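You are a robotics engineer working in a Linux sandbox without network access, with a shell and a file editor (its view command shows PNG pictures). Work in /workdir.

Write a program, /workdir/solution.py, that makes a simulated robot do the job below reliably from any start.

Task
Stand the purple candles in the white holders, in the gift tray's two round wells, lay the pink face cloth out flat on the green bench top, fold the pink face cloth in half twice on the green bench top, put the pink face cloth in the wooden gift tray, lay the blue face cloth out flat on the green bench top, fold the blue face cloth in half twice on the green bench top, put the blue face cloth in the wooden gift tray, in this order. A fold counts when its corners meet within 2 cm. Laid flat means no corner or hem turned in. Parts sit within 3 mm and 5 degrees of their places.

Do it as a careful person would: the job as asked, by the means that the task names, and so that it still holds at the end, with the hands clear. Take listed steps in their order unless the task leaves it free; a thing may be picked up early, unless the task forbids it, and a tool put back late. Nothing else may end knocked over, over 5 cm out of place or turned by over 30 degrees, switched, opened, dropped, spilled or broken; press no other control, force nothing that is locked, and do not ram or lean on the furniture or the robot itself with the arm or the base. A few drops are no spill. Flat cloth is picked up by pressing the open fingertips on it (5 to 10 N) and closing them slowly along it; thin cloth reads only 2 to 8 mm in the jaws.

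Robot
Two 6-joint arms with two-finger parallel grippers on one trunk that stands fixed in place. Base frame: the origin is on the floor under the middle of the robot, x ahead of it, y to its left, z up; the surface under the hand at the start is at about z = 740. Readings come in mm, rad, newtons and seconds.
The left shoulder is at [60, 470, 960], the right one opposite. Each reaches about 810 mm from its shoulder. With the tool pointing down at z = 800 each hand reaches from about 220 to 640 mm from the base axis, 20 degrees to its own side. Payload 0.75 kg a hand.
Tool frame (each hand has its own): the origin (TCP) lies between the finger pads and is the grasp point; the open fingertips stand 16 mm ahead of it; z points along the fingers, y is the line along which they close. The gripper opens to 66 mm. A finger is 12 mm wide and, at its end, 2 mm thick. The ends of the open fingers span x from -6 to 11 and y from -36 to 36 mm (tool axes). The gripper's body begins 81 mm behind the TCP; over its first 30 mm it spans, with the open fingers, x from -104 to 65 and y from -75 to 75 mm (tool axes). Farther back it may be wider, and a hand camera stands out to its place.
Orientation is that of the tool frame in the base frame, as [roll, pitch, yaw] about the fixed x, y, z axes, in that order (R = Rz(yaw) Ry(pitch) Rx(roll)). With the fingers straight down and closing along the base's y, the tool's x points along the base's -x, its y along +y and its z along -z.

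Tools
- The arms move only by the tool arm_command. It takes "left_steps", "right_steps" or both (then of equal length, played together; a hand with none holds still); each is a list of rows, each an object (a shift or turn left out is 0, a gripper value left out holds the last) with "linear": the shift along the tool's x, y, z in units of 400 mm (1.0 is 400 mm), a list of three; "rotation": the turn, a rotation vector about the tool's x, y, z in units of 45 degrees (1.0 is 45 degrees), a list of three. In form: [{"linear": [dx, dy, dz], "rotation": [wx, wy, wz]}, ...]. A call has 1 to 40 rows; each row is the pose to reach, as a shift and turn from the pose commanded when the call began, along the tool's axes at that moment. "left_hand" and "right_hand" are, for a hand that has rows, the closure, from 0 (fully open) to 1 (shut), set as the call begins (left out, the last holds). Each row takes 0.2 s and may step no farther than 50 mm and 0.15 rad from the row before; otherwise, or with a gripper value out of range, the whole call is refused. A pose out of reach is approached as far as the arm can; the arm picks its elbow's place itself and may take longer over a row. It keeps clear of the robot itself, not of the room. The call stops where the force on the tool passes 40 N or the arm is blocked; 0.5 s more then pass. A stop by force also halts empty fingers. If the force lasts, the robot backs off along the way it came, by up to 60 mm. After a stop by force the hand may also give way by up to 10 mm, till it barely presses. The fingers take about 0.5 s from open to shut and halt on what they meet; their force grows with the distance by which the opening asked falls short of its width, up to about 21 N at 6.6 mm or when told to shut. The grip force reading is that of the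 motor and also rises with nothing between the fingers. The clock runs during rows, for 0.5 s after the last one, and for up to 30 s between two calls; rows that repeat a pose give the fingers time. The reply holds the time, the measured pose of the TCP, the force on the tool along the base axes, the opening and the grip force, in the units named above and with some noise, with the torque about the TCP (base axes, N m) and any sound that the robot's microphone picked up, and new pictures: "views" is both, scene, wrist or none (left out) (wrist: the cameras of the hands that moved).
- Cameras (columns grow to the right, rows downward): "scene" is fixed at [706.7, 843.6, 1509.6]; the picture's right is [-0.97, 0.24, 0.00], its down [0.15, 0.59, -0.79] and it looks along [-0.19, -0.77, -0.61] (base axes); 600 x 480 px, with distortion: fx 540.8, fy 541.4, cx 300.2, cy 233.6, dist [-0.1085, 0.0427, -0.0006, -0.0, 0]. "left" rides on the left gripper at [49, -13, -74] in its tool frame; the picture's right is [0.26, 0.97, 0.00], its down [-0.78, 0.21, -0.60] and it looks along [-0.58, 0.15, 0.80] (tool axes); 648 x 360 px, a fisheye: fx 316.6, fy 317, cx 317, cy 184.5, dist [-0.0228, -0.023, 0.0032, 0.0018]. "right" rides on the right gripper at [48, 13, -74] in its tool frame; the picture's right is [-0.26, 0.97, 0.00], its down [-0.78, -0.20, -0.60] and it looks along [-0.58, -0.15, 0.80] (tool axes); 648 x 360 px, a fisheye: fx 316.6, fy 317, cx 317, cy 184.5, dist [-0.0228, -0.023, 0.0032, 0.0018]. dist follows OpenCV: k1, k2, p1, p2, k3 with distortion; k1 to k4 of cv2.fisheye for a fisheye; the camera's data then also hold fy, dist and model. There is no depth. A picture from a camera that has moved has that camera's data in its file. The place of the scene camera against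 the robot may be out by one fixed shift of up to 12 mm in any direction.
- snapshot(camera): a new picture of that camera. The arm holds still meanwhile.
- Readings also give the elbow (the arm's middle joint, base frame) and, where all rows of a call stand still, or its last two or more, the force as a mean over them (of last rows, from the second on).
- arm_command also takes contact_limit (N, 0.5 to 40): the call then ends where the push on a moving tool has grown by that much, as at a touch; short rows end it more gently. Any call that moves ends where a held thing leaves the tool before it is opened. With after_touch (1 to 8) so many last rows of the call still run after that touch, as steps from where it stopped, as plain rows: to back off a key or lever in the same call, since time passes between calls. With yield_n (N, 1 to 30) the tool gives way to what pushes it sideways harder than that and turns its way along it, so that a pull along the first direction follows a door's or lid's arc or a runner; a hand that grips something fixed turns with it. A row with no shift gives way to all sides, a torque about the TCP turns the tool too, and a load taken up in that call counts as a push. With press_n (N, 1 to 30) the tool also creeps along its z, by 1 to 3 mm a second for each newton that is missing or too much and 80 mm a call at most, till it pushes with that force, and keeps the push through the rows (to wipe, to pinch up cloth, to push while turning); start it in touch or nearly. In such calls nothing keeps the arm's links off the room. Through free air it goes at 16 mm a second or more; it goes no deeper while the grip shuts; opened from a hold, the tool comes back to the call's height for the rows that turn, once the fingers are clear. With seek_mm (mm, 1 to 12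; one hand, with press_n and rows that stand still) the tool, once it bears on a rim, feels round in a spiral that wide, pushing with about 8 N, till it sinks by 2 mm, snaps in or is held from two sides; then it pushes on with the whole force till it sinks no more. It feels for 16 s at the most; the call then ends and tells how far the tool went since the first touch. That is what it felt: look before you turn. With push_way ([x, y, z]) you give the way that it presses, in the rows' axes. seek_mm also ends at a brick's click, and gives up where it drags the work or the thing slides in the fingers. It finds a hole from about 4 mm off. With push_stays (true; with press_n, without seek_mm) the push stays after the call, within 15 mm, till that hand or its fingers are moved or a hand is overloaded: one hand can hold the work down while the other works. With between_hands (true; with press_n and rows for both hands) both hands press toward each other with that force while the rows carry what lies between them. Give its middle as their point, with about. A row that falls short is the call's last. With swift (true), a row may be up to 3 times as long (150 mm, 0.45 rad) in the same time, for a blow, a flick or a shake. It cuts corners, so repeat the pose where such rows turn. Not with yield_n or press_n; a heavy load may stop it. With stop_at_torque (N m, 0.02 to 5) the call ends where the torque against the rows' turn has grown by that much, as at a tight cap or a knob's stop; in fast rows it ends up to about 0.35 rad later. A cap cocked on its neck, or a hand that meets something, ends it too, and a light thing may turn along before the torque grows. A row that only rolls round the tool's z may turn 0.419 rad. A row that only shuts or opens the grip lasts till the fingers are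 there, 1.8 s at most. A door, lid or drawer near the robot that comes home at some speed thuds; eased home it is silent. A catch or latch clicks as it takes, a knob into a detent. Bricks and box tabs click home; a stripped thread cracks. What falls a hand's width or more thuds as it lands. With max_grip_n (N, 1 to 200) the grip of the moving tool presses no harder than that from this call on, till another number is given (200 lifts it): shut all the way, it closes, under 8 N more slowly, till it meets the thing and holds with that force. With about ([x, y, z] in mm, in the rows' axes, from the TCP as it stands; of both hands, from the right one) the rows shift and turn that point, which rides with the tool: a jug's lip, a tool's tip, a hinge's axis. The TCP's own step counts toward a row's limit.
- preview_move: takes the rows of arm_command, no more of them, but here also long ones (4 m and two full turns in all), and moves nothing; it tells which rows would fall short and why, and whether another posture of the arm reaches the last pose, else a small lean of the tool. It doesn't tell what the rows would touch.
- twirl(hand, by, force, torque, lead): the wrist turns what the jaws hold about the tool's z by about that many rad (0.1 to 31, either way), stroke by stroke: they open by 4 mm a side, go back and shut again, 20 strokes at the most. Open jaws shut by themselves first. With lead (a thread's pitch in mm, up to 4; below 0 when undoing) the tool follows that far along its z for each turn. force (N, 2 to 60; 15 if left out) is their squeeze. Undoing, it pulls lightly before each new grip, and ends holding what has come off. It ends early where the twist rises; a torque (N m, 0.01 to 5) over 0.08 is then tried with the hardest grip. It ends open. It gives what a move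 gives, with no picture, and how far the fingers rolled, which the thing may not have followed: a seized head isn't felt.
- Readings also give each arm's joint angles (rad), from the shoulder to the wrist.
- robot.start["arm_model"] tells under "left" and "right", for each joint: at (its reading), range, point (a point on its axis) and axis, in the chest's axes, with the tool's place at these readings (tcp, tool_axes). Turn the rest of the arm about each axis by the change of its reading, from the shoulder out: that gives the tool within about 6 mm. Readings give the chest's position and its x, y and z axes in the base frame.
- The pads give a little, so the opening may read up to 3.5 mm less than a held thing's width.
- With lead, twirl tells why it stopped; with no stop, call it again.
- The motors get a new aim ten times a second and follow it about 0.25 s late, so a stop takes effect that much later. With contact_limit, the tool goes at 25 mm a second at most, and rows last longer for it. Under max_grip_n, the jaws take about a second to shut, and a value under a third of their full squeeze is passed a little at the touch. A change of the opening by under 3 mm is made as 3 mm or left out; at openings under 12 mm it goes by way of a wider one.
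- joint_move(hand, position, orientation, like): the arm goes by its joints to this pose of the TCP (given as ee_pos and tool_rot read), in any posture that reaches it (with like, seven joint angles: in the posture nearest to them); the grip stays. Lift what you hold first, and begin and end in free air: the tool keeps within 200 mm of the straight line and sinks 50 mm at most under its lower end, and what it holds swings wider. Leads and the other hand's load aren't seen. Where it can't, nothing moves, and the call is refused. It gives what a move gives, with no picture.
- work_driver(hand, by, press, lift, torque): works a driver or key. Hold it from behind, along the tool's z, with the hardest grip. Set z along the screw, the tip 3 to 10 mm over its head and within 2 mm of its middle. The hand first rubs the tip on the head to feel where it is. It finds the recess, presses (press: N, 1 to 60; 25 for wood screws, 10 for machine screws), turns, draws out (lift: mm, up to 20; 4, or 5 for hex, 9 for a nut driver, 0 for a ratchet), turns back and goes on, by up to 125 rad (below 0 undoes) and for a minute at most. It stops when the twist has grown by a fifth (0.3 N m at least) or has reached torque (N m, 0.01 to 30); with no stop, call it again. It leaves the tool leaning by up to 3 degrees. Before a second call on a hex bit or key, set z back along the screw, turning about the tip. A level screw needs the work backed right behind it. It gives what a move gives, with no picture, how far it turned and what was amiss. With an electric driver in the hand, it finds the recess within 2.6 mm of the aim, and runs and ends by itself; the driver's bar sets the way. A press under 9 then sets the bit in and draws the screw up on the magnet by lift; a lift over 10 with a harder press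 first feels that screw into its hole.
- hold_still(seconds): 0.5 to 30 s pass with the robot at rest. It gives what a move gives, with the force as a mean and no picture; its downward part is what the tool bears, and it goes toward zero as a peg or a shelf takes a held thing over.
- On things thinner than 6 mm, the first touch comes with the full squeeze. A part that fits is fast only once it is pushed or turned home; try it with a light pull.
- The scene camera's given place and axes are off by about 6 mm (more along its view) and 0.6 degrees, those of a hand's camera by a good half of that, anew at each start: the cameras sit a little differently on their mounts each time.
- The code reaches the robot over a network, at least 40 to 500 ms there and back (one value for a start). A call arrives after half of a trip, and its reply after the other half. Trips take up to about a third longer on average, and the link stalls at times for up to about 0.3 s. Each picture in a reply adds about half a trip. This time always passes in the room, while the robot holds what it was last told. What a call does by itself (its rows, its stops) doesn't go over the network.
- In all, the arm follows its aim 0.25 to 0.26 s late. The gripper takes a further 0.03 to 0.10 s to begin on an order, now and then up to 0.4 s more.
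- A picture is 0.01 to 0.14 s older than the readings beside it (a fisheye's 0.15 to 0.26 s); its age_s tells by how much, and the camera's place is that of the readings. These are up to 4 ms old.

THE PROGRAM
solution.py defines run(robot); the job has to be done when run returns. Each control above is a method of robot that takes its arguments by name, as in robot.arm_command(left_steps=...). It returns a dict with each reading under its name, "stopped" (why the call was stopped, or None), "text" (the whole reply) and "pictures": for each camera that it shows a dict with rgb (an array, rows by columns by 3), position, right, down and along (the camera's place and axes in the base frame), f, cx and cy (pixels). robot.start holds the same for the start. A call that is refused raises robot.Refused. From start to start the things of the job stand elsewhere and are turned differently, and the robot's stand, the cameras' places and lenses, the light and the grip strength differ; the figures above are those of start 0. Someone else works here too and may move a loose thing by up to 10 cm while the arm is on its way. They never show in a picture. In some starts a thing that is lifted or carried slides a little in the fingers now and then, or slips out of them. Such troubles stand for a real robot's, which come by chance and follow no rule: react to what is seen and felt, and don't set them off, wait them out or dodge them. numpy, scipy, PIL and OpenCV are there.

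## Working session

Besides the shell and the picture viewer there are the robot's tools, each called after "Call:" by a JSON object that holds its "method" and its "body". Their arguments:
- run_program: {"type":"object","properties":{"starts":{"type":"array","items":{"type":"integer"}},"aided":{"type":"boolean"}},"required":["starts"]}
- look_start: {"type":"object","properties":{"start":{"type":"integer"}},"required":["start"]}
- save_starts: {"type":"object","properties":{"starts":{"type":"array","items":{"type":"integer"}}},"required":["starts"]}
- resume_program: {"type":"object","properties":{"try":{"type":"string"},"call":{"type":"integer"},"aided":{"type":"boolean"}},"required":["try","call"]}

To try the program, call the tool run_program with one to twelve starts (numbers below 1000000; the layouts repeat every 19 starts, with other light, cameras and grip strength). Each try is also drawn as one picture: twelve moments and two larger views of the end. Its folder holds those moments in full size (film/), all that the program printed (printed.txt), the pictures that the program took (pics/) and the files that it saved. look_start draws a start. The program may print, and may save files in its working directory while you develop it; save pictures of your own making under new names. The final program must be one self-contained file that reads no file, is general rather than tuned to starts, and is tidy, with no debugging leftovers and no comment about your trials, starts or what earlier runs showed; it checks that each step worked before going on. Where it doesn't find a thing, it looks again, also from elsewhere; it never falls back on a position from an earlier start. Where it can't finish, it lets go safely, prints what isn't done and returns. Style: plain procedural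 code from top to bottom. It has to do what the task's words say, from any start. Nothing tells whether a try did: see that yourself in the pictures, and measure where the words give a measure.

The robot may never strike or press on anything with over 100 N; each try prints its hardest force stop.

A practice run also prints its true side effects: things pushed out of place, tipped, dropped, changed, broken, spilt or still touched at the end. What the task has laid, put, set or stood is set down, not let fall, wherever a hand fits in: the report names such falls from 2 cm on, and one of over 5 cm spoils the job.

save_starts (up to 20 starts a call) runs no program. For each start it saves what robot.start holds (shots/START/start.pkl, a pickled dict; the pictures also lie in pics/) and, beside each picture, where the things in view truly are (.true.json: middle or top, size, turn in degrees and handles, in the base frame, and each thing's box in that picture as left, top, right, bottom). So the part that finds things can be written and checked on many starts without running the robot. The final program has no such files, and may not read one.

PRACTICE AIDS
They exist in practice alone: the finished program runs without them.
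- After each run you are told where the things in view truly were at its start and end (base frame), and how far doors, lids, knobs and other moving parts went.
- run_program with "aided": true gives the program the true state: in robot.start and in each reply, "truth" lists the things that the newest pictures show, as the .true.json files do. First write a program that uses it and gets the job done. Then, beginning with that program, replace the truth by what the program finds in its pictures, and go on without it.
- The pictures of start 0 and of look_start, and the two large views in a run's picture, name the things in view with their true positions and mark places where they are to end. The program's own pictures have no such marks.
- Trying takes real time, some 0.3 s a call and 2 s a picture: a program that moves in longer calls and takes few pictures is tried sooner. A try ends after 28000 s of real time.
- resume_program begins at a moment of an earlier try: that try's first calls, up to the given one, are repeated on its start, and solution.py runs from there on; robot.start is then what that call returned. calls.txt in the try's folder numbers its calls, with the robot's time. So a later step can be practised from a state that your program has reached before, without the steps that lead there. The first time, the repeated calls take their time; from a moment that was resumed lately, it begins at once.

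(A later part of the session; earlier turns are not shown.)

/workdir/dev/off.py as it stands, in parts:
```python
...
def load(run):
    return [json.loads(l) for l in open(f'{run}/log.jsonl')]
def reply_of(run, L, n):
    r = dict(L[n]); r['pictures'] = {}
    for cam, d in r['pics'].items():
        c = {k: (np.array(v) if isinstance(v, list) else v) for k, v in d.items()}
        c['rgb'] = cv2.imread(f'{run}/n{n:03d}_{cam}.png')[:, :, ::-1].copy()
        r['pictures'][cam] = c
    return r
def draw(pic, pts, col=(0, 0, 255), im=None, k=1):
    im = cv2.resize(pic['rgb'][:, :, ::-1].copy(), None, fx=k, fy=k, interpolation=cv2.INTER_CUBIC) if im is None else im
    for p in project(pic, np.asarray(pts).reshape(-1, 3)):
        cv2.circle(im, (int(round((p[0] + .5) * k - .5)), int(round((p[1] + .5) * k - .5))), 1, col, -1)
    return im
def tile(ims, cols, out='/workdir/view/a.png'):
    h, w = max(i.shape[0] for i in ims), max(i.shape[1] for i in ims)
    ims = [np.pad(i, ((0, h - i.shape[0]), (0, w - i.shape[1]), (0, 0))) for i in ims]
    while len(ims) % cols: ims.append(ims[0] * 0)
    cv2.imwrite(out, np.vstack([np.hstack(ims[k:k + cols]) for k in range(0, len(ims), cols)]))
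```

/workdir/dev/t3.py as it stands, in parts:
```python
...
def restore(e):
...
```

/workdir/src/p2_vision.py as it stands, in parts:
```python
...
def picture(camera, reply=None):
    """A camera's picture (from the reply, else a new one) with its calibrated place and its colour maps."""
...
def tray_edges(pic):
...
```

```bash
cd /workdir; cat src/p3_parts.py; cat dev/wrap.py; cat dev/c0.py; cat build.sh
```

```text
# ---------------------------------------------------------------- getting to know the bench

def look_at_tray(hand, pose):
    """Calibrate a hand and its camera on the tray, seen from a pose; False if the tray doesn't fit the picture."""
    reply = go(hand, raised(hand, 130.0), pose, grip=OPEN, rest=2, views='wrist')
    calibrate_mount(hand, picture(hand, reply))
    motion, count = align_tray(picture(hand, reply), rig[hand]['pose'][:3], np.array([0.06, 0.06, 0.08, 12.0, 12.0, 5.0]))
    dbg('look_at_tray', hand, count, np.degrees(motion[:3]), motion[3:], rig[hand]['mount'])
    if count < 80:
        return False
    correct_hand(hand, motion)
    return True


def tray_viewpoint(hand, attempt):
    if hand == 'right':
        tip = from_tray([-TRAY_HALF[0] + 10.0 * attempt, 0.0, 160.0 + 35.0 * attempt])
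        return pose_at(hand, tip, world['tray'][2])
    outward = heading(arm_bearing(hand, world['tray']))
    poses = (pose_at(hand, at_height(world['tray'][:2] - back * outward, 190.0 + 35.0 * attempt),
                     bearing(outward), 0.45 * outward) for back in range(260, 900, 20))
    return next(pose for pose in poses if in_reach(hand, pose))


def survey():
    """Find the bench and the tray, and bring both hands and the scene camera into one frame."""
    world['filled'] = [None, None]
    for attempt in itertools.count():
        pic = picture('scene', park(views='scene'))
        if find_bench(pic) and find_tray(pic):
            break
        if attempt == 2:
            raise GiveUp('the green bench or the tray is not in view')
    rig['scene_shift'][2] -= world['tray_rise']
    for hand in ('left', 'right'):
        if not any(look_at_tray(hand, tray_viewpoint(hand, attempt)) for attempt in range(3)):
            raise GiveUp('the %s camera does not find the tray' % hand)
        if hand == 'left':
            park([hand])
    common = np.r_[(rig['left']['shift'] + rig['right']['shift'])[:2] / 2, 0.0]
    rig['scene_shift'] -= common
    world['tray'] -= common
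    world['bench'] -= common[:2]
    for hand in HANDS:
        rig[hand]['shift'] -= common
        update_pose(hand)


# ---------------------------------------------------------------- holders and candles

def look_for_parts():
    """The loose holders and candles, and everything on the bench that a hand or a carried part must clear."""
    pic = picture('scene', park(views='scene'))
    find_tray(pic)
    world['parts'] = [(kind, place) for kind in PARTS for place in find_parts(pic, kind, *world['bench'])]
    points = grid(*world['bench'], 10.0)
    cloth = np.maximum(colour(pic, 'pink'), colour(pic, 'blue'))
    heaps = np.minimum(plan_view(pic, cloth, points, 5.0), plan_view(pic, cloth, points, 25.0)) > 0.5
    world['heaps'] = points[heaps & on_bench(points, 25.0)]
    dbg('parts', [(k, p) for k, p in world['parts']])


def obstacles(apart_from):
    """Rows of x, y, radius and height for what stands on the bench, but for the part at the given place."""
    rows = [[*place, PARTS[kind]['radius'], PARTS[kind]['height'] + 7.0]
            for kind, place in world['parts'] if length(place - apart_from) > 30.0]
    rows += [[*place, 7.0, 50.0] for place in world['heaps']]
    rows += [[*place[:2], 2.0, TRAY_HEIGHT] for place in from_tray(at_height(
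        grid(-TRAY_HALF, TRAY_HALF + 1.0, 20.0).reshape(-1, 2), 0.0))]
    rows += [[*from_tray(np.r_[well, 0.0])[:2], WELL_RADIUS, 56.0 if filled == 'holder' else 80.0]
             for well, filled in zip(WELLS, world['filled']) if filled]
    return np.array(rows)


def best_grasp(hand, place, others):
    """The yaw and the forward lean that reach a place with the most room for the fingers, and their cost."""
    best = (np.inf, 0.0, 0.0)
    for swing in np.arange(-1.6, 1.61, 0.2):
        yaw = arm_bearing(hand, place) + swing
        fingers = place + np.outer([-42.0, 42.0], heading(yaw + np.pi / 2))
        room = (length(fingers[:, None] - others[:, :2]) - others[:, 2]).min()
        for lean in np.arange(0.0, 0.95 if abs(swing) < 0.9 else 0.01, 0.05):
            if all(in_reach(hand, pose_at(hand, at_height(place, h), yaw, lean * heading(yaw))) for h in (25.0, 110.0)):
                cost = 0.05 * abs(swing) + (0.5 + lean if lean else 0.0) + max(0.0, 25.0 - room) / 25.0
                best = min(best, (cost, yaw, lean))
                break
    return best


def holds(hand, kind):
    return abs(rig[hand]['width'] + 0.5 - 2 * PARTS[kind]['radius']) < 3.5


def see_held_part(hand, kind, pic, axis_spread):
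    """Measure where the part sits in the fingers (tool frame)."""
    arm = rig[hand]
    spread = np.array([axis_spread, axis_spread, 1e-3, 3.0, 3.0, 3.0])
    top, axis, count = fit_part(pic, kind, arm['pose'][:3] + arm['axes'] @ arm['top'], arm['axes'] @ arm['axis'], spread)
    if count > 28:
        arm['top'], arm['axis'] = arm['axes'].T @ (top - arm['pose'][:3]), arm['axes'].T @ axis
    dbg('held', kind, count, arm['top'], np.degrees(arm['axis'][:2]), 'top', top, np.degrees(axis[:2]))


def pick_part(hand, kind, place, yaw, lean):
    """Close in on a part by the hand's camera, grip it near its top and lift it; False if it isn't held."""
    arm, part = rig[hand], PARTS[kind]

    def over(height):
        return pose_at(hand, at_height(place, height), yaw, lean * heading(yaw))

    go(hand, raised(hand, 115.0), over(115.0), grip=OPEN)
    for search in (45.0, 20.0, 20.0):
        pic = picture(hand, go(hand, over(92.0), speed=120.0, rest=2, views='wrist'))
        seen = find_parts(pic, kind, place - search, place + search, 1.0)
        if not seen:
            return False
        top, _, count = fit_part(pic, kind, at_height(seen[0], part['height']), UP, np.array([0.01, 0.01, 1e-3, 4, 4, 3]))
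        dbg('pick', hand, kind, 'expected', place, 'seen', seen[0], top, count)
        place = top[:2]
        if length(place - tip_of(arm['pose'])[:2]) < 10.0:
            break
    height = top[2] - TABLE
    if not in_reach(hand, shifted(over(height), UP * -30.0)) and length(arm['pose'][:2] - over(height)[:2]) > 15.0:
        return False
    go(hand, over(height + 14.0), speed=100.0)
    go(hand, over(height - part['grip']), speed=80.0)
    if length(tip_of(arm['pose']) - at_height(place, height - part['grip'])) > 2.5:
        go(hand, over(height - part['grip']))
    stay([hand], 3, grip=0.0)
    if not holds(hand, kind):
        stay([hand], 2, grip=OPEN)
        return False
    arm['top'] = arm['axes'].T @ (top - arm['pose'][:3]) * [1, 0, 1]
    arm['axis'] = unit(arm['axes'].T @ UP * [1, 0, 1])
    reply = go(hand, shifted(arm['pose'], UP * 22.0), speed=120.0, rest=1, views='wrist')
    if holds(hand, kind):
        see_held_part(hand, kind, picture(hand, reply), 0.02)
    return holds(hand, kind)


def pose_for_foot(hand, kind, foot, yaw):
    """The pose that has the held part upright with the middle of its foot at a point."""
    arm = rig[hand]
    pose = pose_at(hand, foot, yaw)
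    axis = tool_axes(pose) @ arm['axis']
    pose[4:] = unit(axis[:2]) * np.arccos(min(1.0, axis[2]))
    pose[:3] = foot - tool_axes(pose) @ (arm['top'] - PARTS[kind]['height'] * arm['axis'])
    return pose


def foot_of(hand, kind):
    arm = rig[hand]
    return arm['pose'][:3] + arm['axes'] @ (arm['top'] - PARTS[kind]['height'] * arm['axis'])


def carry_part(hand, kind, goal, yaw):
    """Carry the held part over what lies in its way to a point."""
    start = foot_of(hand, kind)
    others = obstacles(start[:2])
    gaps = length(np.linspace(start[:2], goal[:2], 30)[:, None] - others[:, :2]).min(axis=0) - others[:, 2]
    height = max(others[gaps < 55.0, 3].max(initial=0.0) + 16.0, 25.0, goal[2] - TABLE)
    go(hand, pose_for_foot(hand, kind, at_height(start[:2], height), rig[hand]['pose'][3]), speed=120.0)
    if holds(hand, kind):
        go(hand, pose_for_foot(hand, kind, at_height(goal[:2], height), yaw), speed=160.0)
    return holds(hand, kind)


def let_go_of_part(hand):
    stay([hand], 2, grip=OPEN)
    return go(hand, shifted(rig[hand]['pose'], UP * 55.0), speed=150.0, rest=2, views='wrist')


def set_part_down(hand, kind, place, yaw):
    if carry_part(hand, kind, at_height(place, 25.0), yaw):
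        go(hand, pose_for_foot(hand, kind, at_height(place, 10.0), yaw), speed=100.0)
        go(hand, pose_for_foot(hand, kind, at_height(place, -9.0), yaw), speed=20.0, contact_limit=7.0)
        let_go_of_part(hand)


def free_place(hand, origin, lean):
    """A place with room around it that this hand reaches at its lean, and the right hand upright."""
    others, best = obstacles(origin), (-np.inf, None)
    for place in grid(*world['bench'], 15.0).reshape(-1, 2):
        yaw = arm_bearing(hand, place)
        if (on_bench(place, 55.0) and in_reach('right', pose_at('right', at_height(place, 160.0), 0.0))
                and in_reach(hand, pose_at(hand, at_height(place, 130.0), yaw, lean * heading(yaw)))):
            room = (length(place - others[:, :2]) - others[:, 2]).min()
            best = max(best, (min(room, 75.0) - 0.02 * length(place - origin), place), key=lambda entry: entry[0])
    return best[1] if best[0] > 32.0 else None


def covered_by(pic, cylinders):
    """The pixels covered by upright cylinders, each given by its foot, radius and height."""
    mask = np.zeros(pic['dark'].shape, np.uint8)
    for foot, radius, height in cylinders:
        rings = np.concatenate([circle_edges(foot + UP * z, radius, 24)[:, 0] for z in (0.0, height)])
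        cv2.fillConvexPoly(mask, cv2.convexHull(project(pic, rings).astype(np.int32)), 1)
    return mask > 0


def sight_on_tray(hand, pic, cylinders):
    """Correct the hand's pose by the tray's edges in its picture; False if they aren't where they were."""
    spread = np.array([0.01, 0.01, 0.015, 4.0, 4.0, 2.5])
    cylinders = cylinders + [(from_tray(np.r_[well, BLOCK_HEIGHT]), WELL_RADIUS, 30.0 if filled == 'holder' else 50.0)
                             for well, filled in zip(WELLS, world['filled']) if filled]
    fits = [fit_edges(pic, tray_edges(pic), rig[hand]['pose'][:3], spread, widths, hidden=covered_by(pic, cylinders))
            for widths in ((4, 3, 2), (9, 6, 3, 2), (18, 12, 6, 3, 2))]
    motion, count = max(fits, key=lambda fit: fit[1])
    dbg('sight', [f[1] for f in fits], np.degrees(motion[:3]), motion[3:])
    if count >= 25:
        correct_hand(hand, motion)
    return count >= 25


def sight_on_mouth(hand, kind, reply, mouth):
    """Measure the held part and the rim that it has to pass in one picture; None if the rim doesn't show."""
    see_held_part(hand, kind, picture(hand, reply), 0.015)
    held = [(foot_of(hand, kind), PARTS[kind]['radius'], PARTS[kind]['height'])]
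    sight_on_tray(hand, picture(hand, reply), held)
    pic, held = picture(hand, reply), [(foot_of(hand, kind), PARTS[kind]['radius'] - 0.5, PARTS[kind]['height'])]
    radii = [WELL_RADIUS] if kind == 'holder' else [HOLDER_BORE, PARTS['holder']['radius'] - 0.2]
    edges = np.concatenate([circle_edges(mouth, radius, 140 // len(radii)) for radius in radii])
    fits = [fit_edges(pic, edges, mouth, np.array([1e-3, 1e-3, 1e-3, 2.0, 2.0, 1e-3]), widths, hidden=covered_by(pic, held))
            for widths in ((3, 2, 2), (9, 5, 3, 2))]
    motion, count = max(fits, key=lambda fit: fit[1])
    dbg('mouth', [f[1] for f in fits], motion[3:], 'foot', foot_of(hand, kind) - mouth - motion[3:])
    return mouth + motion[3:] if count >= 14 else None


def seat_part(hand, kind, well):
    """Lower the held part into a well, or into the holder in it, till it is just over the floor there."""
    floor = TRAY_FLOOR if kind == 'holder' else TRAY_FLOOR + HOLDER_FLOOR
    rim = BLOCK_HEIGHT if kind == 'holder' else TRAY_FLOOR + PARTS['holder']['height']
    depth = min(rim - floor, PARTS[kind]['height'] - PARTS[kind]['grip'] - 2.0)
    mouth, yaw = from_tray(np.r_[well, rim]), world['tray'][2]

    def lower_to(gap, **options):
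        return go(hand, pose_for_foot(hand, kind, mouth + UP * gap, yaw), **options)

    if not carry_part(hand, kind, mouth + UP * 22.0, yaw):
        return False
    for _ in range(4):
        sighted = False
        for gap in (16.0, 9.0):
            reply = lower_to(gap, speed=80.0, rest=2, views='wrist')
            if not holds(hand, kind):
                return False
            seen = sight_on_mouth(hand, kind, reply, mouth)
            if seen is not None:
                mouth, sighted = seen, True
        if not sighted:
            return False
        for _ in range(4):
            lower_to(3.5)
            dbg('foot', foot_of(hand, kind) - mouth)
            if length((foot_of(hand, kind) - mouth)[:2]) < 1.1:
                break
        reply = lower_to(-7.0, speed=25.0, rest=1, contact_limit=6.0, views='wrist')
        see_held_part(hand, kind, picture(hand, reply), 0.04)
        dbg('in', foot_of(hand, kind) - mouth)
        if foot_of(hand, kind)[2] < mouth[2] - 3.5:
            lower_to(2.0 - depth, speed=50.0)
            dbg('down', foot_of(hand, kind) - mouth)
            return True
        go(hand, shifted(rig[hand]['pose'], UP * 28.0), speed=120.0)
    return False


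def is_seated(hand, kind, well, reply):
    """Whether the part stands upright at its full depth in the picture of the hand that let it go."""
    foot = from_tray(np.r_[well, TRAY_FLOOR if kind == 'holder' else TRAY_FLOOR + HOLDER_FLOOR])
    sight_on_tray(hand, picture(hand, reply), [(foot + UP * 19.0, WELL_RADIUS, PARTS[kind]['height'] - 19.0)])
    pic, top = picture(hand, reply), foot + UP * PARTS[kind]['height']
    motion, count = fit_edges(pic, part_edges(kind, top, UP, pic['position'])[:-32], top,
                              np.array([0.05, 0.05, 1e-3, 3.0, 3.0, 3.0]), (10, 6, 3, 2))
    dbg('seated', kind, count, np.degrees(motion[:3]), motion[3:])
    return count > 15 and length(motion[3:5]) < 7.0 and abs(motion[5]) < 9.0


def stand_part(kind, index):
    """Bring a holder into a well, or a candle into the holder there."""
    for _ in range(8):
        look_for_parts()
        places = [place for name, place in world['parts'] if name == kind]
        if not places:
            continue
        grasps = [(best_grasp(hand, place, obstacles(place)), hand, place) for hand in HANDS for place in places]
        (_, yaw, lean), hand, place = min(grasps, key=lambda entry: entry[0][0] + 0.5 * (entry[1] == 'left')
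                                          + 1e-4 * length(entry[2] - world['tray'][:2]))
        direct = hand == 'right' and lean == 0.0
        if not direct:
            lean = max(lean, 0.25)
            stop = free_place(hand, place, lean)
        dbg('stand', kind, index, hand, place, yaw, lean)
        if not pick_part(hand, kind, place, yaw, lean):
            continue
        if not direct:
            set_part_down(hand, kind, stop, arm_bearing(hand, stop))
        elif seat_part(hand, kind, WELLS[index]):
            if is_seated(hand, kind, WELLS[index], let_go_of_part(hand)):
                world['filled'][index] = kind
                return
        elif holds(hand, kind):
            set_part_down(hand, kind, place, yaw)
    raise GiveUp('a %s could not be stood in its place' % kind)


def stand_candles():
    far_first = np.argsort([from_tray(np.r_[well, 0.0])[1] for well in WELLS])
    for kind in ('holder', 'candle'):
        for index in far_first:
            stand_part(kind, index)




# ======== development only ========
import json as _json, time as _time, traceback as _tb, pickle as _pk
_N = [0]; _T0 = [0]; TRUTH = {}; _CLK = [0]
np.set_printoptions(precision=1, suppress=True, linewidth=200)


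def dbg(*a):
    txt = ' '.join(('%.2f' % x) if isinstance(x, float) else str(x) for x in a)
    with open('dbg.txt', 'a') as f:
        f.write('[%d %.0fs] %s\n' % (_N[0] - 1, _CLK[0], txt))


def dump(name, **k):
    with open('d%03d_%s.pkl' % (_N[0] - 1, name), 'wb') as f:
        _pk.dump(k, f)


def _plain(v):
    if isinstance(v, dict): return {k: _plain(x) for k, x in v.items() if k not in ('robot', 'model_')}
    if isinstance(v, (list, tuple)): return [_plain(x) for x in v]
    return v.tolist() if hasattr(v, 'tolist') else v


def _log(name, kw, r):
    e = {k: v for k, v in r.items() if k not in ('pictures', 'text', 'arm_model')}
    e['call'] = name; e['real'] = _time.time() - _T0[0]
    e['kw'] = {k: (len(v) if k.endswith('steps') else v) for k, v in kw.items()}
    e['last'] = {k: v[-1] for k, v in kw.items() if k.endswith('steps')}
    e['pics'] = {c: {k: v for k, v in p.items() if k != 'rgb'} for c, p in (r.get('pictures') or {}).items()}
    if e['pics']:
        e['rig'] = rig; e['world'] = {k: v for k, v in world.items() if k != 'heaps'}
    for c, p in (r.get('pictures') or {}).items():
        cv2.imwrite('n%03d_%s.png' % (_N[0], c), np.ascontiguousarray(p['rgb'][:, :, ::-1]))
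    for t in r.get('truth') or []:
        if 'cloth' in t['name']: TRUTH[t['name'].split()[0]] = t
    with open('log.jsonl', 'a') as f:
        f.write(_json.dumps(_plain(e)) + '\n')
    _N[0] += 1; _CLK[0] = r.get('clock', _CLK[0])
    if r.get('stopped'): dbg('STOPPED', r['stopped'][:110])
    if 'sound' in r.get('text', ''): dbg('SOUND', [l for l in r['text'].split('\n') if 'sound' in l])


class _Proxy:
    def __init__(self, robot):
        self._r = robot; self.start = robot.start; self.Refused = robot.Refused
        _T0[0] = _time.time(); _log('start', {}, robot.start)

    def __getattr__(self, name):
        def call(**kw):
            r = getattr(self._r, name)(**kw)
            _log(name, kw, r)
            return r
        return call


def _arr(v):
    if isinstance(v, dict): return {k: (x if k == 'model' else _arr(x)) for k, x in v.items()}
    if isinstance(v, list):
        try: return np.array(v, float) if v and v[0] is not None and not isinstance(v[0], str) else v
        except Exception: return v
    return v


def resume(robot):
    rig.clear(); world.clear()
    rig.update(_arr(STATE['rig'])); world.update(_arr(STATE['world'])); rig['robot'] = robot
    for h in HANDS:
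        rig[h]['model'] = STATE['model'][h]; rig[h]['lead'] = np.zeros(7)
    take_readings(robot.hold_still(seconds=0.5))
    for h in HANDS: rig[h]['sent_axes'] = rig[h]['read_axes']


def tell(name='pink', tag=''):
    t = TRUTH[name]; c = np.array(t['own_corners'])
    dbg('TRUTH', tag, name, c.astype(int).tolist(), 'sides', length(c - np.roll(c, -1, 0)).round().tolist(), {k: v for k, v in t.items() if k in ('lies_open', 'top_z')})
    return c


_run = run


def run(robot):
    try:
        _run(_Proxy(robot))
    except Exception:
        dbg(_tb.format_exc()); print(_tb.format_exc()[-700:])
    print('real %.0f s' % (_time.time() - _T0[0]))
def pinch_pose(hand, tip, across, least=0.0):
    """Fingers close along `across`; the tool leans only about that line."""
    yaw = bearing(across) + np.pi / 2
    yaw += np.pi * (np.cos(yaw - arm_bearing(hand, tip)) < 0)
    for lean in np.arange(least, 1.0, 0.04):
        pose = pose_at(hand, tip, yaw, lean * heading(yaw))
        if in_reach(hand, pose):
            return pose
    return None


def pinch(grasps, opening=40.0, depth=0.0):
    poses = {h: pinch_pose(h, at_height(xy, 0.0), across) for h, (xy, across) in grasps.items()}
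    dbg('pinch', poses)
    up = lambda z: {h: [shifted(p, UP * z)] for h, p in poses.items()}
    move({h: [raised(h, 110.0), shifted(p, UP * 100.0)] for h, p in poses.items()}, grip=opening)
    move(up(35.0), rest=1, views='wrist')
    r = move({h: [shifted(p, UP * 12.0), shifted(p, UP * -depth)] for h, p in poses.items()}, speed=[100.0, 40.0], rest=1, views='wrist')
    for h in poses: dbg('pressed', h, tip_of(rig[h]['pose']), grasps[h][0], r[h + '_wrist_force'])
    r = stay(list(poses), 3, grip=0.0, views='wrist')
    for h in poses: dbg('closed', h, tip_of(rig[h]['pose']), r[h + '_wrist_force'], rig[h]['width'])


def reach(hand, tip, yaw, lean=None):
    tip = np.asarray(tip, float)
    return pose_at(hand, tip, yaw, needed_lean(hand, tip) if lean is None else lean)


def near_yaw(hand, yaw):
    """yaw or yaw + pi, whichever is nearer the present one"""
    now = rig[hand]['pose'][3]
    return now + wrap(2 * (yaw - now)) / 2
#!/bin/bash
# usage: build.sh experiment.py [run call]   (dev build with logging)
cd /workdir; cat src/p*.py $1 dev/wrap.py > solution.py
if [ -n "$2" ]; then python3 - "$2" "$3" >> solution.py <<'PY'
import sys, json, pickle
run, n = 'runs/' + sys.argv[1], int(sys.argv[2])
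L = [json.loads(l) for l in open(run + '/log.jsonl')]
e = [x for x in L[:n + 1] if 'rig' in x][-1]
s = int(run.split('start')[1].split('_')[0])
model = e['rig']['left'].get('model') and {h: e['rig'][h]['model'] for h in ('left', 'right')} or pickle.load(open(f'shots/{s % 19}/start.pkl', 'rb'))['arm_model']
print('STATE = ' + repr({'rig': e['rig'], 'world': e['world'], 'model': model}))
PY
fi
python3 -m py_compile solution.py && date
```

```bash
cd /workdir; grep -v quiet runs/011_start1/dbg.txt | cut -c1-220 | head -60; ls runs/011_start1 | head -30
```

```text
[2 4s] tray [117, 184] [ 493.  -295.8   -0. ] -0.02 -2.88
[3 9s] look_at_tray left 136 [ 2.9 -1.2 -0.9] [ 3.2  6.6 -6.5] [-1.8  1.5 -2.1]
[5 16s] look_at_tray right 175 [ 4.3  3.8 -6.3] [-4.2  6.3  3.3] [-0.   2.2 -2.8]
[6 18s] tray [182] [ 491.7 -290.6   -0. ] -0.04 -0.69
[6 18s] parts [('holder', array([301.9, 130.2])), ('holder', array([ 467.9, -123.8])), ('candle', array([309.9, -21.8])), ('candle', array([ 357.9, -101.8]))]
[6 18s] stand holder 0 right [ 467.9 -123.8] 0.70 0.00
[8 23s] pick right holder expected [ 467.9 -123.8] seen [ 472.9 -128.8] [ 472.2 -129.   791.7] 77
[12 27s] held holder 53 [ 2.2 -0.3 -9.9] [-0.2 -0.3] top [ 473.4 -128.6  809.1] [1.  0.5]
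[15 32s] held holder 52 [  1.3  -0.3 -10. ] [ 0.1 -0.2] top [ 325.2 -331.   827.6] [0.1 0.4]
[15 32s] sight [10, 27, 23] [-0.1 -0.3 -1.5] [-3.4 -3.1  0.7]
[15 32s] mouth [10, 10] [ 0.1  0.2 -0. ] foot [ 1.7  3.6 14.9]
[16 34s] held holder 56 [  1.4  -0.3 -10.1] [ 0.  -0.2] top [ 325.8 -332.4  821.1] [0.7 0.1]
[16 34s] sight [20, 22, 22] [ 0.  -0.1 -0.6] [-0.7  0.7 -1.6]
[16 34s] mouth [7, 4] [-0.1  0.3 -0. ] foot [-1.1 -0.7  9.1]
[20 40s] STOPPED stopped in row 4 (right hand): the force on the tool changed by as much as was asked; the commanded pose now l
[23 45s] tray [186] [ 491.8 -290.2   -0. ] -0.15 -0.41
[23 45s] parts [('holder', array([301.9, 130.2])), ('holder', array([ 459.9, -121.8])), ('candle', array([309.9, -21.8])), ('candle', array([ 357.9, -101.8]))]
[23 45s] stand holder 0 right [ 459.9 -121.8] 0.72 0.00
[25 50s] pick right holder expected [ 459.9 -121.8] seen [ 466.9 -123.8] [ 466.8 -123.6  790.7] 78
[29 55s] held holder 64 [ 2.7 -0.3 -7.6] [-0.7 -0.3] top [ 468.1 -124.4  808.5] [1.1 0.8]
[32 60s] held holder 58 [ 2.1 -0.5 -7.3] [-0.5 -0.4] top [ 326.8 -331.6  826.8] [ 0.4 -0.1]
[32 60s] sight [28, 36, 36] [ 0.1  0.3 -0.5] [-1.   0.  -1.7]
[32 60s] mouth [4, 9] [ 1.1 -0.9  0. ] foot [ 0.1  0.7 16.6]
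[33 61s] held holder 44 [ 2.1 -0.3 -8. ] [-0.5 -0.5] top [ 325.  -330.9  821.8] [0.3 0.2]
[33 61s] sight [30, 33, 31] [-0.1  0.3 -0.3] [-0.5  0.4 -0.2]
[33 61s] mouth [7, 8] [ 0.4 -0.1  0. ] foot [-1.6  0.  10. ]
[37 67s] STOPPED stopped in row 4 (right hand): the force on the tool changed by as much as was asked; the commanded pose now l
[40 73s] tray [185] [ 491.8 -290.2   -0. ] -0.04 -0.42
[40 73s] parts [('holder', array([301.9, 130.2])), ('holder', array([ 449.9, -119.8])), ('candle', array([309.9, -21.8])), ('candle', array([ 357.9, -101.8]))]
[40 73s] stand holder 0 right [ 449.9 -119.8] 0.73 0.00
[42 78s] pick right holder expected [ 449.9 -119.8] seen [ 458.9 -119.8] [ 458.3 -120.7  792.5] 72
[46 83s] held holder 52 [  2.1  -0.5 -10.1] [0.4 0. ] top [ 458.4 -121.3  810.3] [0.7 1. ]
[49 88s] held holder 63 [ 1.  -0.4 -9.8] [ 0.7 -0.2] top [ 326.9 -330.4  825.6] [ 0.4 -0. ]
[49 88s] sight [36, 39, 34] [ 0.5  0.2 -0.1] [-0.2 -0.5  0.1]
[49 88s] mouth [11, 9] [-0.1  0.5 -0. ] foot [ 0.6  1.  13.5]
[50 89s] held holder 61 [  1.   -0.5 -10.4] [ 0.6 -0.2] top [ 325.9 -332.   820.4] [0.6 0.4]
[50 89s] sight [26, 23, 23] [ 0.2  0.1 -0.2] [ 0.1 -0.6 -0.2]
[50 89s] mouth [10, 9] [-0.4 -1.1  0. ] foot [-0.8  1.   8.6]
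[54 95s] STOPPED stopped in row 3 (right hand): the force on the tool changed by as much as was asked; the commanded pose now l
[57 101s] tray [183] [ 491.6 -290.4   -0. ] -0.01 -0.59
[57 101s] parts [('holder', array([301.9, 130.2])), ('holder', array([ 439.9, -119.8])), ('candle', array([309.9, -21.8])), ('candle', array([ 355.9, -103.8]))]
[57 101s] stand holder 0 right [ 439.9 -119.8] 0.74 0.00
[59 106s] pick right holder expected [ 439.9 -119.8] seen [ 449.9 -119.8] [ 448.7 -120.6  792.7] 70
[63 110s] held holder 55 [ 1.6 -0.3 -8. ] [ 0.1 -0.4] top [ 449.  -121.7  807.5] [0.8 0.7]
[66 115s] held holder 21 [ 1.6 -0.3 -8. ] [ 0.1 -0.4] top [ 327.9 -331.   828.4] [1.5 0.6]
[66 115s] sight [30, 32, 31] [0.2 0.1 0.1] [ 0.3  0.6 -0.6]
[66 115s] mouth [10, 4] [ 0.1 -0.8  0. ] foot [ 0.4  0.6 17.9]
[67 117s] held holder 10 [ 1.6 -0.3 -8. ] [ 0.1 -0.4] top [ 333.6 -331.2  825.1] [-1.1  1.1]
[67 117s] sight [32, 38, 39] [0.1 0.  0.1] [ 1.6 -1.5  0. ]
[67 117s] mouth [10, 29] [ 3.5 -1.8  0. ] foot [ 3.2  4.8 14.3]
[68 118s] foot [-2.8  3.6  2.4]
[69 119s] foot [-2.2  3.1  2.7]
[70 120s] foot [-1.9 -0.2  2.9]
[71 121s] foot [-1.7 -2.8  2.9]
[72 122s] STOPPED stopped in row 2 (right hand): the force on the tool changed by as much as was asked; the commanded pose now l
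[72 122s] held holder 55 [ 0.2  0.6 -7.9] [-2.8  2.4] top [ 330.6 -335.6  814.8] [3.6 3.2]
[72 122s] in [-2.4 -4.4  2.9]
[74 125s] held holder 51 [-0.1  0.4 -7.8] [-3.7  2.5] top [ 327.1 -333.8  825.2] [2.  0.5]
[74 125s] sight [22, 26, 27] [-0.1 -0.1  0.7] [-0.6 -5.7  0.3]
[74 125s] mouth [2, 4] [-1.1 -0.4 -0. ] foot [-2.7  5.8 13. ]
calls.txt
dbg.txt
film
film.png
log.jsonl
n000_left.png
n000_right.png
n000_scene.png
n002_scene.png
n003_left.png
n005_right.png
n006_scene.png
n008_right.png
n012_right.png
n015_right.png
n016_right.png
n022_right.png
n023_scene.png
n025_right.png
n029_right.png
n032_right.png
n033_right.png
n039_right.png
n040_scene.png
n042_right.png
n046_right.png
n049_right.png
n050_right.png
n056_right.png
n057_scene.png
```

```bash
cd /workdir; grep -v quiet runs/011_start5/dbg.txt | cut -c1-220 | head -120; cat dev/t2.py dev/t3.py dev/t7.py dev/t8.py sheet.py dev/off.py
```

```text
[2 4s] tray [118, 197] [ 500.9 -291.5   -0. ] -0.33 8.48
[3 9s] look_at_tray left 139 [-1.2  0.4  1.9] [-8.3 -0.8 -0.3] [ 2.1 -1.7  3.3]
[5 16s] look_at_tray right 176 [-0.7 -0.2 -3.6] [-5.4 -0.1 -0.6] [-1.8  3.7 -0.3]
[6 18s] tray [194] [ 494.3 -292.5   -0. ] -0.35 0.84
[6 18s] parts [('holder', array([ 413.2, -149.4])), ('holder', array([309.2,  28.6])), ('candle', array([373.2, 126.6])), ('candle', array([309.2, 124.6]))]
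[6 18s] stand holder 0 right [ 413.2 -149.4] 0.94 0.00
[8 23s] pick right holder expected [ 413.2 -149.4] seen [ 413.2 -149.4] [ 412.9 -149.2  788.4] 67
[12 28s] held holder 60 [ 3.  -1.8 -8.3] [-0.  -0.9] top [ 413.1 -150.4  805.8] [ 1.  -0.2]
[15 33s] held holder 50 [ 2.3 -0.6 -8.5] [-0.2 -1.1] top [ 330.  -332.5  826.9] [ 0.1 -0.1]
[15 33s] sight [61, 60, 60] [-0.   0.1  0.1] [0.6 0.4 0.1]
[15 33s] mouth [38, 38] [ 0.1 -0.1 -0. ] foot [ 0.5  0.4 14.9]
[16 34s] held holder 53 [ 2.2 -1.  -8.7] [-0.3 -1.3] top [ 328.8 -333.7  821.9] [ 0.2 -0.2]
[16 34s] sight [56, 53, 53] [ 0.4 -0.3 -0.1] [-0.1 -0.3 -1. ]
[16 34s] mouth [31, 31] [ 0.  -0.3  0. ] foot [-0.4  0.  10.9]
[17 36s] foot [-0.7  0.2  3.6]
[18 37s] held holder 46 [ 2.6 -0.7 -9. ] [-1.3 -2.5] top [ 329.  -332.9  804.5] [ 0.7 -1.4]
[18 37s] in [-0.5  1.7 -7.5]
[19 38s] down [ -0.8   0.8 -17.2]
[21 41s] sight [84, 80, 81] [ 0.  -0.  -0.1] [0.2 0.1 0.1]
[21 41s] seated holder 46 [-1.2  0.7  0. ] [ 0.2 -0.8  1.7]
[22 43s] tray [167] [ 494.3 -292.6   -0. ] -0.38 1.06
[22 43s] parts [('holder', array([309.2,  28.6])), ('candle', array([373.2, 126.6])), ('candle', array([309.2, 124.6]))]
[22 43s] stand holder 1 right [309.2  28.6] 1.11 0.00
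[24 49s] pick right holder expected [309.2  28.6] seen [306.2  27.6] [305.9  28.  787.7] 66
[29 55s] held holder 37 [ 2.9 -1.3 -8.2] [-1.2 -0.3] top [305.   29.3 805. ] [1.2 1.3]
[32 60s] held holder 57 [ 1.6 -0.5 -8.6] [-2.1 -0.3] top [ 329.1 -248.8  827.9] [0.6 0.1]
[32 60s] sight [37, 40, 47] [-1.1  0.3  0. ] [-1.1  1.3  4.1]
[32 60s] mouth [31, 27] [-0.   0.3 -0. ] foot [ 0.5  0.4 11.8]
[33 62s] held holder 51 [ 1.9 -0.5 -8.7] [-2.  -0.3] top [ 328.6 -250.1  819.8] [0.3 0.1]
[33 62s] sight [37, 34, 37] [-0.1 -0.2  0. ] [ 0.   0.2 -0.9]
[33 62s] mouth [27, 29] [-0.  -0.2  0. ] foot [-1.1 -0.5  8.7]
[34 63s] foot [0.  0.9 4.2]
[35 65s] held holder 53 [ 2.3 -0.2 -8.7] [-0.7  0.2] top [ 329.3 -250.   805.7] [-1.2  0.5]
[35 65s] in [ 0.9 -0.6 -6.3]
[36 66s] down [  0.6   0.7 -16.5]
[38 68s] sight [61, 61, 64] [-0.7  0.1  0. ] [1.6 0.  5.4]
[38 68s] seated holder 45 [ 1.   1.6 -0. ] [-0.8  0.6 -6.2]
[39 71s] tray [136] [ 494.2 -293.    -0. ] -0.31 1.49
[39 71s] parts [('candle', array([373.2, 126.6])), ('candle', array([309.2, 126.6]))]
[39 71s] stand candle 0 left [373.2 126.6] -0.63 0.25
[41 76s] pick left candle expected [373.2 126.6] seen [375.2 122.6] [374.1 121.5 799.1] 50
[45 81s] held candle 39 [-3.8 -0.5 -6.2] [-14.1  -0.9] top [374.3 121.  821.2] [-0.1 -1. ]
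[49 87s] STOPPED stopped in row 5 (left hand): the force on the tool changed by as much as was asked; the commanded pose now li
[52 94s] tray [140] [ 494.2 -293.    -0. ] -0.31 1.51
[52 94s] parts [('candle', array([321.2,  24.6])), ('candle', array([309.2, 126.6]))]
[52 94s] stand candle 0 right [321.2  24.6] 1.08 0.00
[54 99s] pick right candle expected [321.2  24.6] seen [317.2  20.6] [319.9  24.2 787.1] 63
[58 104s] held candle 38 [ 4.9 -3.1 -8.1] [-0.3 -2.8] top [322.9  19.8 806.6] [ 2.8 -0.2]
[61 110s] held candle 48 [ 4.4 -2.  -7.9] [-0.3 -2.7] top [ 328.9 -331.9  868.9] [ 0.2 -0.1]
[61 110s] sight [36, 36, 28] [-0.1  0.5 -0.5] [ 2.3 -0.8  0. ]
[61 110s] mouth [7, 10] [ 1.1  0.3 -0. ] foot [-3.   2.6 13.8]
[62 112s] held candle 39 [ 4.6 -1.9 -8.3] [-0.1 -3. ] top [ 329.5 -334.6  863.8] [-0.1 -0.1]
[62 112s] sight [37, 33, 35] [-0.1 -0.1 -0. ] [0.6 0.3 0.3]
[62 112s] mouth [15, 16] [-2.4  1.  -0. ] foot [ 2.5 -2.   8.5]
[63 113s] foot [-0.6  0.4  4.4]
[64 114s] held candle 34 [ 5.  -1.4 -8.9] [-1.8 -2.6] top [ 325.7 -331.4  849.1] [1.9 0.6]
[64 114s] in [-2.7  0.8 -5.9]
[65 116s] down [  0.4   0.1 -36.9]
[67 119s] sight [44, 45, 45] [ 0.2  0.4 -0.1] [0.3 0.2 0.7]
[67 119s] seated candle 14 [-0.7  0.8  0. ] [-2.8 -0.4  0.2]
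[68 121s] tray [142] [ 494.2 -292.9   -0. ] -0.33 1.40
[68 121s] parts [('candle', array([309.2, 124.6]))]
[68 121s] stand candle 0 left [309.2 124.6] -0.95 0.25
[70 126s] pick left candle expected [309.2 124.6] seen [308.2 126.6] [309.9 123.6 797.8] 50
[74 131s] held candle 46 [-1.4  0.2 -7.9] [-14.3  -1.5] top [310.8 124.  824. ] [-1.  -1.1]
[78 136s] STOPPED stopped in row 5 (left hand): the force on the tool changed by as much as was asked; the commanded pose now li
[81 143s] tray [141] [ 494.2 -293.    -0. ] -0.33 1.54
[81 143s] parts [('candle', array([305.2,  24.6]))]
[81 143s] stand candle 0 right [305.2  24.6] 1.11 0.00
[83 148s] pick right candle expected [305.2  24.6] seen [296.2  21.6] [299.9  24.8 785.6] 73
[88 154s] held candle 43 [ 3.9 -2.4 -8.2] [ 0.7 -1.3] top [299.8  24.  805.1] [ 1.3 -0.5]
[91 160s] held candle 33 [ 3.4 -1.5 -8.4] [ 1.  -1.4] top [ 329.7 -333.1  870.6] [-0.1  0.2]
[91 160s] sight [35, 38, 37] [-0.2 -0.4  0.2] [-1.7 -0.7 -0.2]
[91 160s] mouth [16, 26] [-1.4  2.1 -0. ] foot [ 3.7 -0.8 15.9]
[92 162s] held candle 46 [ 2.8 -1.1 -8.2] [ 0.6 -1.1] top [ 331.4 -331.5  869.5] [-0.4 -0.2]
[92 162s] sight [37, 35, 33] [0.1 0.1 0. ] [ 0.6  0.1 -0.5]
[92 162s] mouth [25, 29] [ 0.   0.4 -0. ] foot [ 3.9 -0.2 15. ]
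[93 163s] foot [ 8.2  2.  13.2]
[94 164s] STOPPED stopped in row 2 (right hand): the force on the tool passed its limit at 40 N (the readings are from after the
[94 164s] foot [ 8.9  2.1 10.4]
[95 165s] foot [ 8.1  2.5 10. ]
[96 166s] foot [6.8 2.1 9.7]
[97 167s] STOPPED stopped in row 3 (right hand): the force on the tool changed by as much as was asked; the commanded pose now l
[97 167s] held candle 12 [ 2.8 -1.1 -8.2] [ 0.6 -1.1] top [ 333.  -328.5  867.6] [2.1 1.6]
[97 167s] in [8.8 2.7 9.4]
[99 170s] held candle 8 [ 2.8 -1.1 -8.2] [ 0.6 -1.1] top [ 330.4 -330.2  872.1] [1. 0.]
[99 170s] sight [41, 40, 35] [-0.  -0.1 -0. ] [-0.8  0.2  0.3]
[99 170s] mouth [26, 23] [-1.   0.1 -0. ] foot [ 5.4  1.4 14.6]
[100 172s] held candle 9 [ 2.8 -1.1 -8.2] [ 0.6 -1.1] top [ 326.8 -331.5  868.5] [0.3 0.4]
[100 172s] sight [31, 34, 29] [-0.1 -0.2 -0. ] [ 0.2  0.1 -0.3]
[100 172s] mouth [23, 23] [-0.7 -0.2  0. ] foot [ 2.7 -0.2 11.4]
[101 173s] foot [ 5.7  1.9 10. ]
[102 174s] foot [6.9 2.5 7.8]
[103 175s] foot [-1.   1.2  1.8]
[104 176s] foot [-14.   -0.3  -5.4]
[105 177s] STOPPED stopped in row 2 (right hand): the force on the tool changed by as much as was asked; the commanded pose now l
[105 177s] held candle 11 [ 2.8 -1.1 -8.2] [ 0.6 -1.1] top [ 314.8 -330.2  851.1] [4.9 2.1]
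[105 177s] in [-13.7   0.3  -5.3]
[106 179s] STOPPED stopped in row 4 (right hand): the force on the tool passed its limit at 40 N (the readings are from after the
[106 179s] down [-10.9   1.1 -22. ]
[108 181s] sight [58, 60, 61] [ 0.1  0.5 -0.1] [1.7 0.  0.9]
[108 181s] seated candle 34 [ 3.7  5.7 -0. ] [-1.1  1.2 -6.7]
[109 184s] tray [137] [ 494.2 -293.2   -0. ] -0.30 1.91
[109 184s] parts []
[110 185s] tray [135] [ 494.2 -293.2   -0. ] -0.30 1.96
[110 185s] parts []
[111 187s] tray [136] [ 494.2 -293.2   -0. ] -0.34 1.98
[111 187s] parts []
[112 189s] tray [138] [ 494.2 -293.1   -0. ] -0.31 1.73
[112 189s] parts []
[113 190s] tray [139] [ 494.2 -293.    -0. ] -0.32 1.66
[113 190s] parts []
[114 192s] tray [135] [ 494.2 -293.1   -0. ] -0.33 1.70
[114 192s] parts []
[115 194s] tray [138] [ 494.2 -293.2   -0. ] -0.30 1.90
[115 194s] parts []
[116 196s] tray [135] [ 494.1 -293.    -0. ] -0.33 1.53
[116 196s] parts []
[116 196s] Traceback (most recent call last):
  File "solution.py", line 1016, in run
from off import *
run=sys.argv[1]; L=load(run); a,b=int(sys.argv[2]),int(sys.argv[3])
for n in range(a,b):
    e=L[n]; T=e.get('truth') or []
    if 'right_ee_pos' not in e: continue
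    o=[(t['name'][:6],t['centre'],t['tilt']) if 'votive' in t['name'] else (t['centre'][:2],t['yaw']) for t in T if 'centre' in t and ('votive' in t['name'] and t['centre'][1]<-140 or 'tray' in t['name'])]
    print(n,e['clock'],{k:v for k,v in e['kw'].items() if k!='views'},e['right_ee_pos'],e['right_wrist_force'],e['right_width'],str(o).replace('.0',''))
from off import *
def restore(e):
    rig.clear(); world.clear()
    def arr(v):
        if isinstance(v, dict): return {k: arr(x) for k, x in v.items()}
        if isinstance(v, list):
            try: return np.array(v, float) if v and v[0] is not None and not isinstance(v[0], str) else v
            except Exception: return v
        return v
    rig.update(arr(e['rig'])); world.update(arr(e['world']))
    world['filled'] = e['world'].get('filled')
    take_readings(e)
if __name__ == '__main__':
    run = sys.argv[1]; L = load(run); ims = []
    for n in map(int, sys.argv[3:]):
        e = L[n]; restore(e); cam = [c for c in e['pics'] if c != 'scene'][0]
        pic = picture(cam, reply_of(run, L, n))
        im = cv2.resize(pic['rgb'][:, :, ::-1].copy(), None, fx=2, fy=2, interpolation=cv2.INTER_CUBIC)
        im = np.clip(255*(im/255.)**0.7,0,255).astype(np.uint8)
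        ims.append(im[60:660, 300:1000])
    tile(ims, int(sys.argv[2]))
from t3 import *
def plan(run,L,n,cam,low=(230,-250),high=(730,450),step=1.0,h=4.0):
    restore(L[n]); pic=picture(cam,reply_of(run,L,n))
    pts=grid(low,high,step)
    im=plan_view(pic,pic['rgb'][:,:,::-1].astype(np.float32),pts,h).astype(np.uint8)
    for t in L[n].get('truth') or []:
        if 'face cloth' in t['name']:
            for k,c in enumerate(t['own_corners']):
                p=(int((c[1]-low[1])/step),int((c[0]-low[0])/step)); cv2.circle(im,p,3,(0,255,255) if c[2]<746 else (0,0,255),1)
    cv2.putText(im,'%s %d'%(run[-11:],n),(5,15),0,.5,(0,255,255),1)
    return im
if __name__=='__main__':
    run=sys.argv[1];L=load(run)
    tile([plan(run,L,int(a[:-1]),{'s':'scene','l':'left','r':'right'}[a[-1]]) for a in sys.argv[3:]],int(sys.argv[2]))
from t7 import *
ims=[]
for run in sys.argv[1:]:
    L=load(run)
    ns=[int(l[1:].split()[0]) for l in open(run+'/dbg.txt') if 'TRUTH laid' in l]
    ims+=[plan(run,L,n,'scene',(240,-100),(560,380),1.5) for n in ns]
tile(ims,6)
import sys, cv2, numpy as np
def sheet(files, out, cols=3, w=648):
    ims=[]
    for f in files:
        im=cv2.imread(f)
        im=cv2.resize(im,(w,int(im.shape[0]*w/im.shape[1])),interpolation=cv2.INTER_CUBIC if w>im.shape[1] else cv2.INTER_AREA)
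        cv2.putText(im,f.split('/')[-1][:-4],(5,18),0,0.55,(0,255,255),1,cv2.LINE_AA)
        ims.append(im)
    rows=[]
    for k in range(0,len(ims),cols):
        r=ims[k:k+cols]; h=max(i.shape[0] for i in r)
        r=[np.vstack([i,np.zeros((h-i.shape[0],w,3),np.uint8)]) for i in r]
        while len(r)<cols: r.append(np.zeros((h,w,3),np.uint8))
        rows.append(np.hstack(r))
    cv2.imwrite(out,np.vstack(rows))
if __name__=='__main__':
    sheet(sys.argv[4:],sys.argv[1],int(sys.argv[2]),int(sys.argv[3]))
"""offline helpers: load the program's parts with a fake robot"""
import sys, json, pickle, glob, numpy as np, cv2
np.set_printoptions(precision=2, suppress=True, linewidth=160)
NS = {}
VERBOSE = [False]
def dbg(*a, **k):
    if VERBOSE[0]: print(*a)
NS['dbg'] = dbg; NS['dump'] = lambda *a, **k: None
for f in sorted(glob.glob('/workdir/src/p*.py')):
    exec(compile(open(f).read(), f, 'exec'), NS)
globals().update({k: v for k, v in NS.items() if not k.startswith('__')})
class Fake:
    def __init__(s, start): s.start = start
    def hold_still(s, seconds): return s.start
def start_of(s):
    return pickle.load(open(f'/workdir/shots/{s % 19}/start.pkl', 'rb'))
def truth_of(s):
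    T = {}
    for c in ('scene', 'left', 'right'):
        for t in json.load(open(f'/workdir/shots/{s % 19}/pics/000_{c}.true.json'))['things']:
            t.pop('box', None)
            if t not in T.setdefault(t['name'], []): T[t['name']].append(t)
    return T
def load(run):
    return [json.loads(l) for l in open(f'{run}/log.jsonl')]
def reply_of(run, L, n):
    r = dict(L[n]); r['pictures'] = {}
    for cam, d in r['pics'].items():
        c = {k: (np.array(v) if isinstance(v, list) else v) for k, v in d.items()}
        c['rgb'] = cv2.imread(f'{run}/n{n:03d}_{cam}.png')[:, :, ::-1].copy()
        r['pictures'][cam] = c
    return r
def draw(pic, pts, col=(0, 0, 255), im=None, k=1):
    im = cv2.resize(pic['rgb'][:, :, ::-1].copy(), None, fx=k, fy=k, interpolation=cv2.INTER_CUBIC) if im is None else im
    for p in project(pic, np.asarray(pts).reshape(-1, 3)):
        cv2.circle(im, (int(round((p[0] + .5) * k - .5)), int(round((p[1] + .5) * k - .5))), 1, col, -1)
    return im
def tile(ims, cols, out='/workdir/view/a.png'):
    h, w = max(i.shape[0] for i in ims), max(i.shape[1] for i in ims)
    ims = [np.pad(i, ((0, h - i.shape[0]), (0, w - i.shape[1]), (0, 0))) for i in ims]
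    while len(ims) % cols: ims.append(ims[0] * 0)
    cv2.imwrite(out, np.vstack([np.hstack(ims[k:k + cols]) for k in range(0, len(ims), cols)]))
```

```bash
cd /workdir/dev; cat > t9.py <<'EOF'
from t3 import *
run = sys.argv[1]; L = load(run); ims = []
for n in map(int, sys.argv[3:]):
    e = L[n]; restore(e); cam = [c for c in e['pics'] if c != 'scene'][0]
    pic = picture(cam, reply_of(run, L, n))
    im = draw(pic, tray_edges(pic)[:, 0], k=1)
    ims.append(im)
tile(ims, int(sys.argv[2]))
EOF
python3 t9.py ../runs/011_start1 2 5 15 16 33
```

```text
(no output)
```

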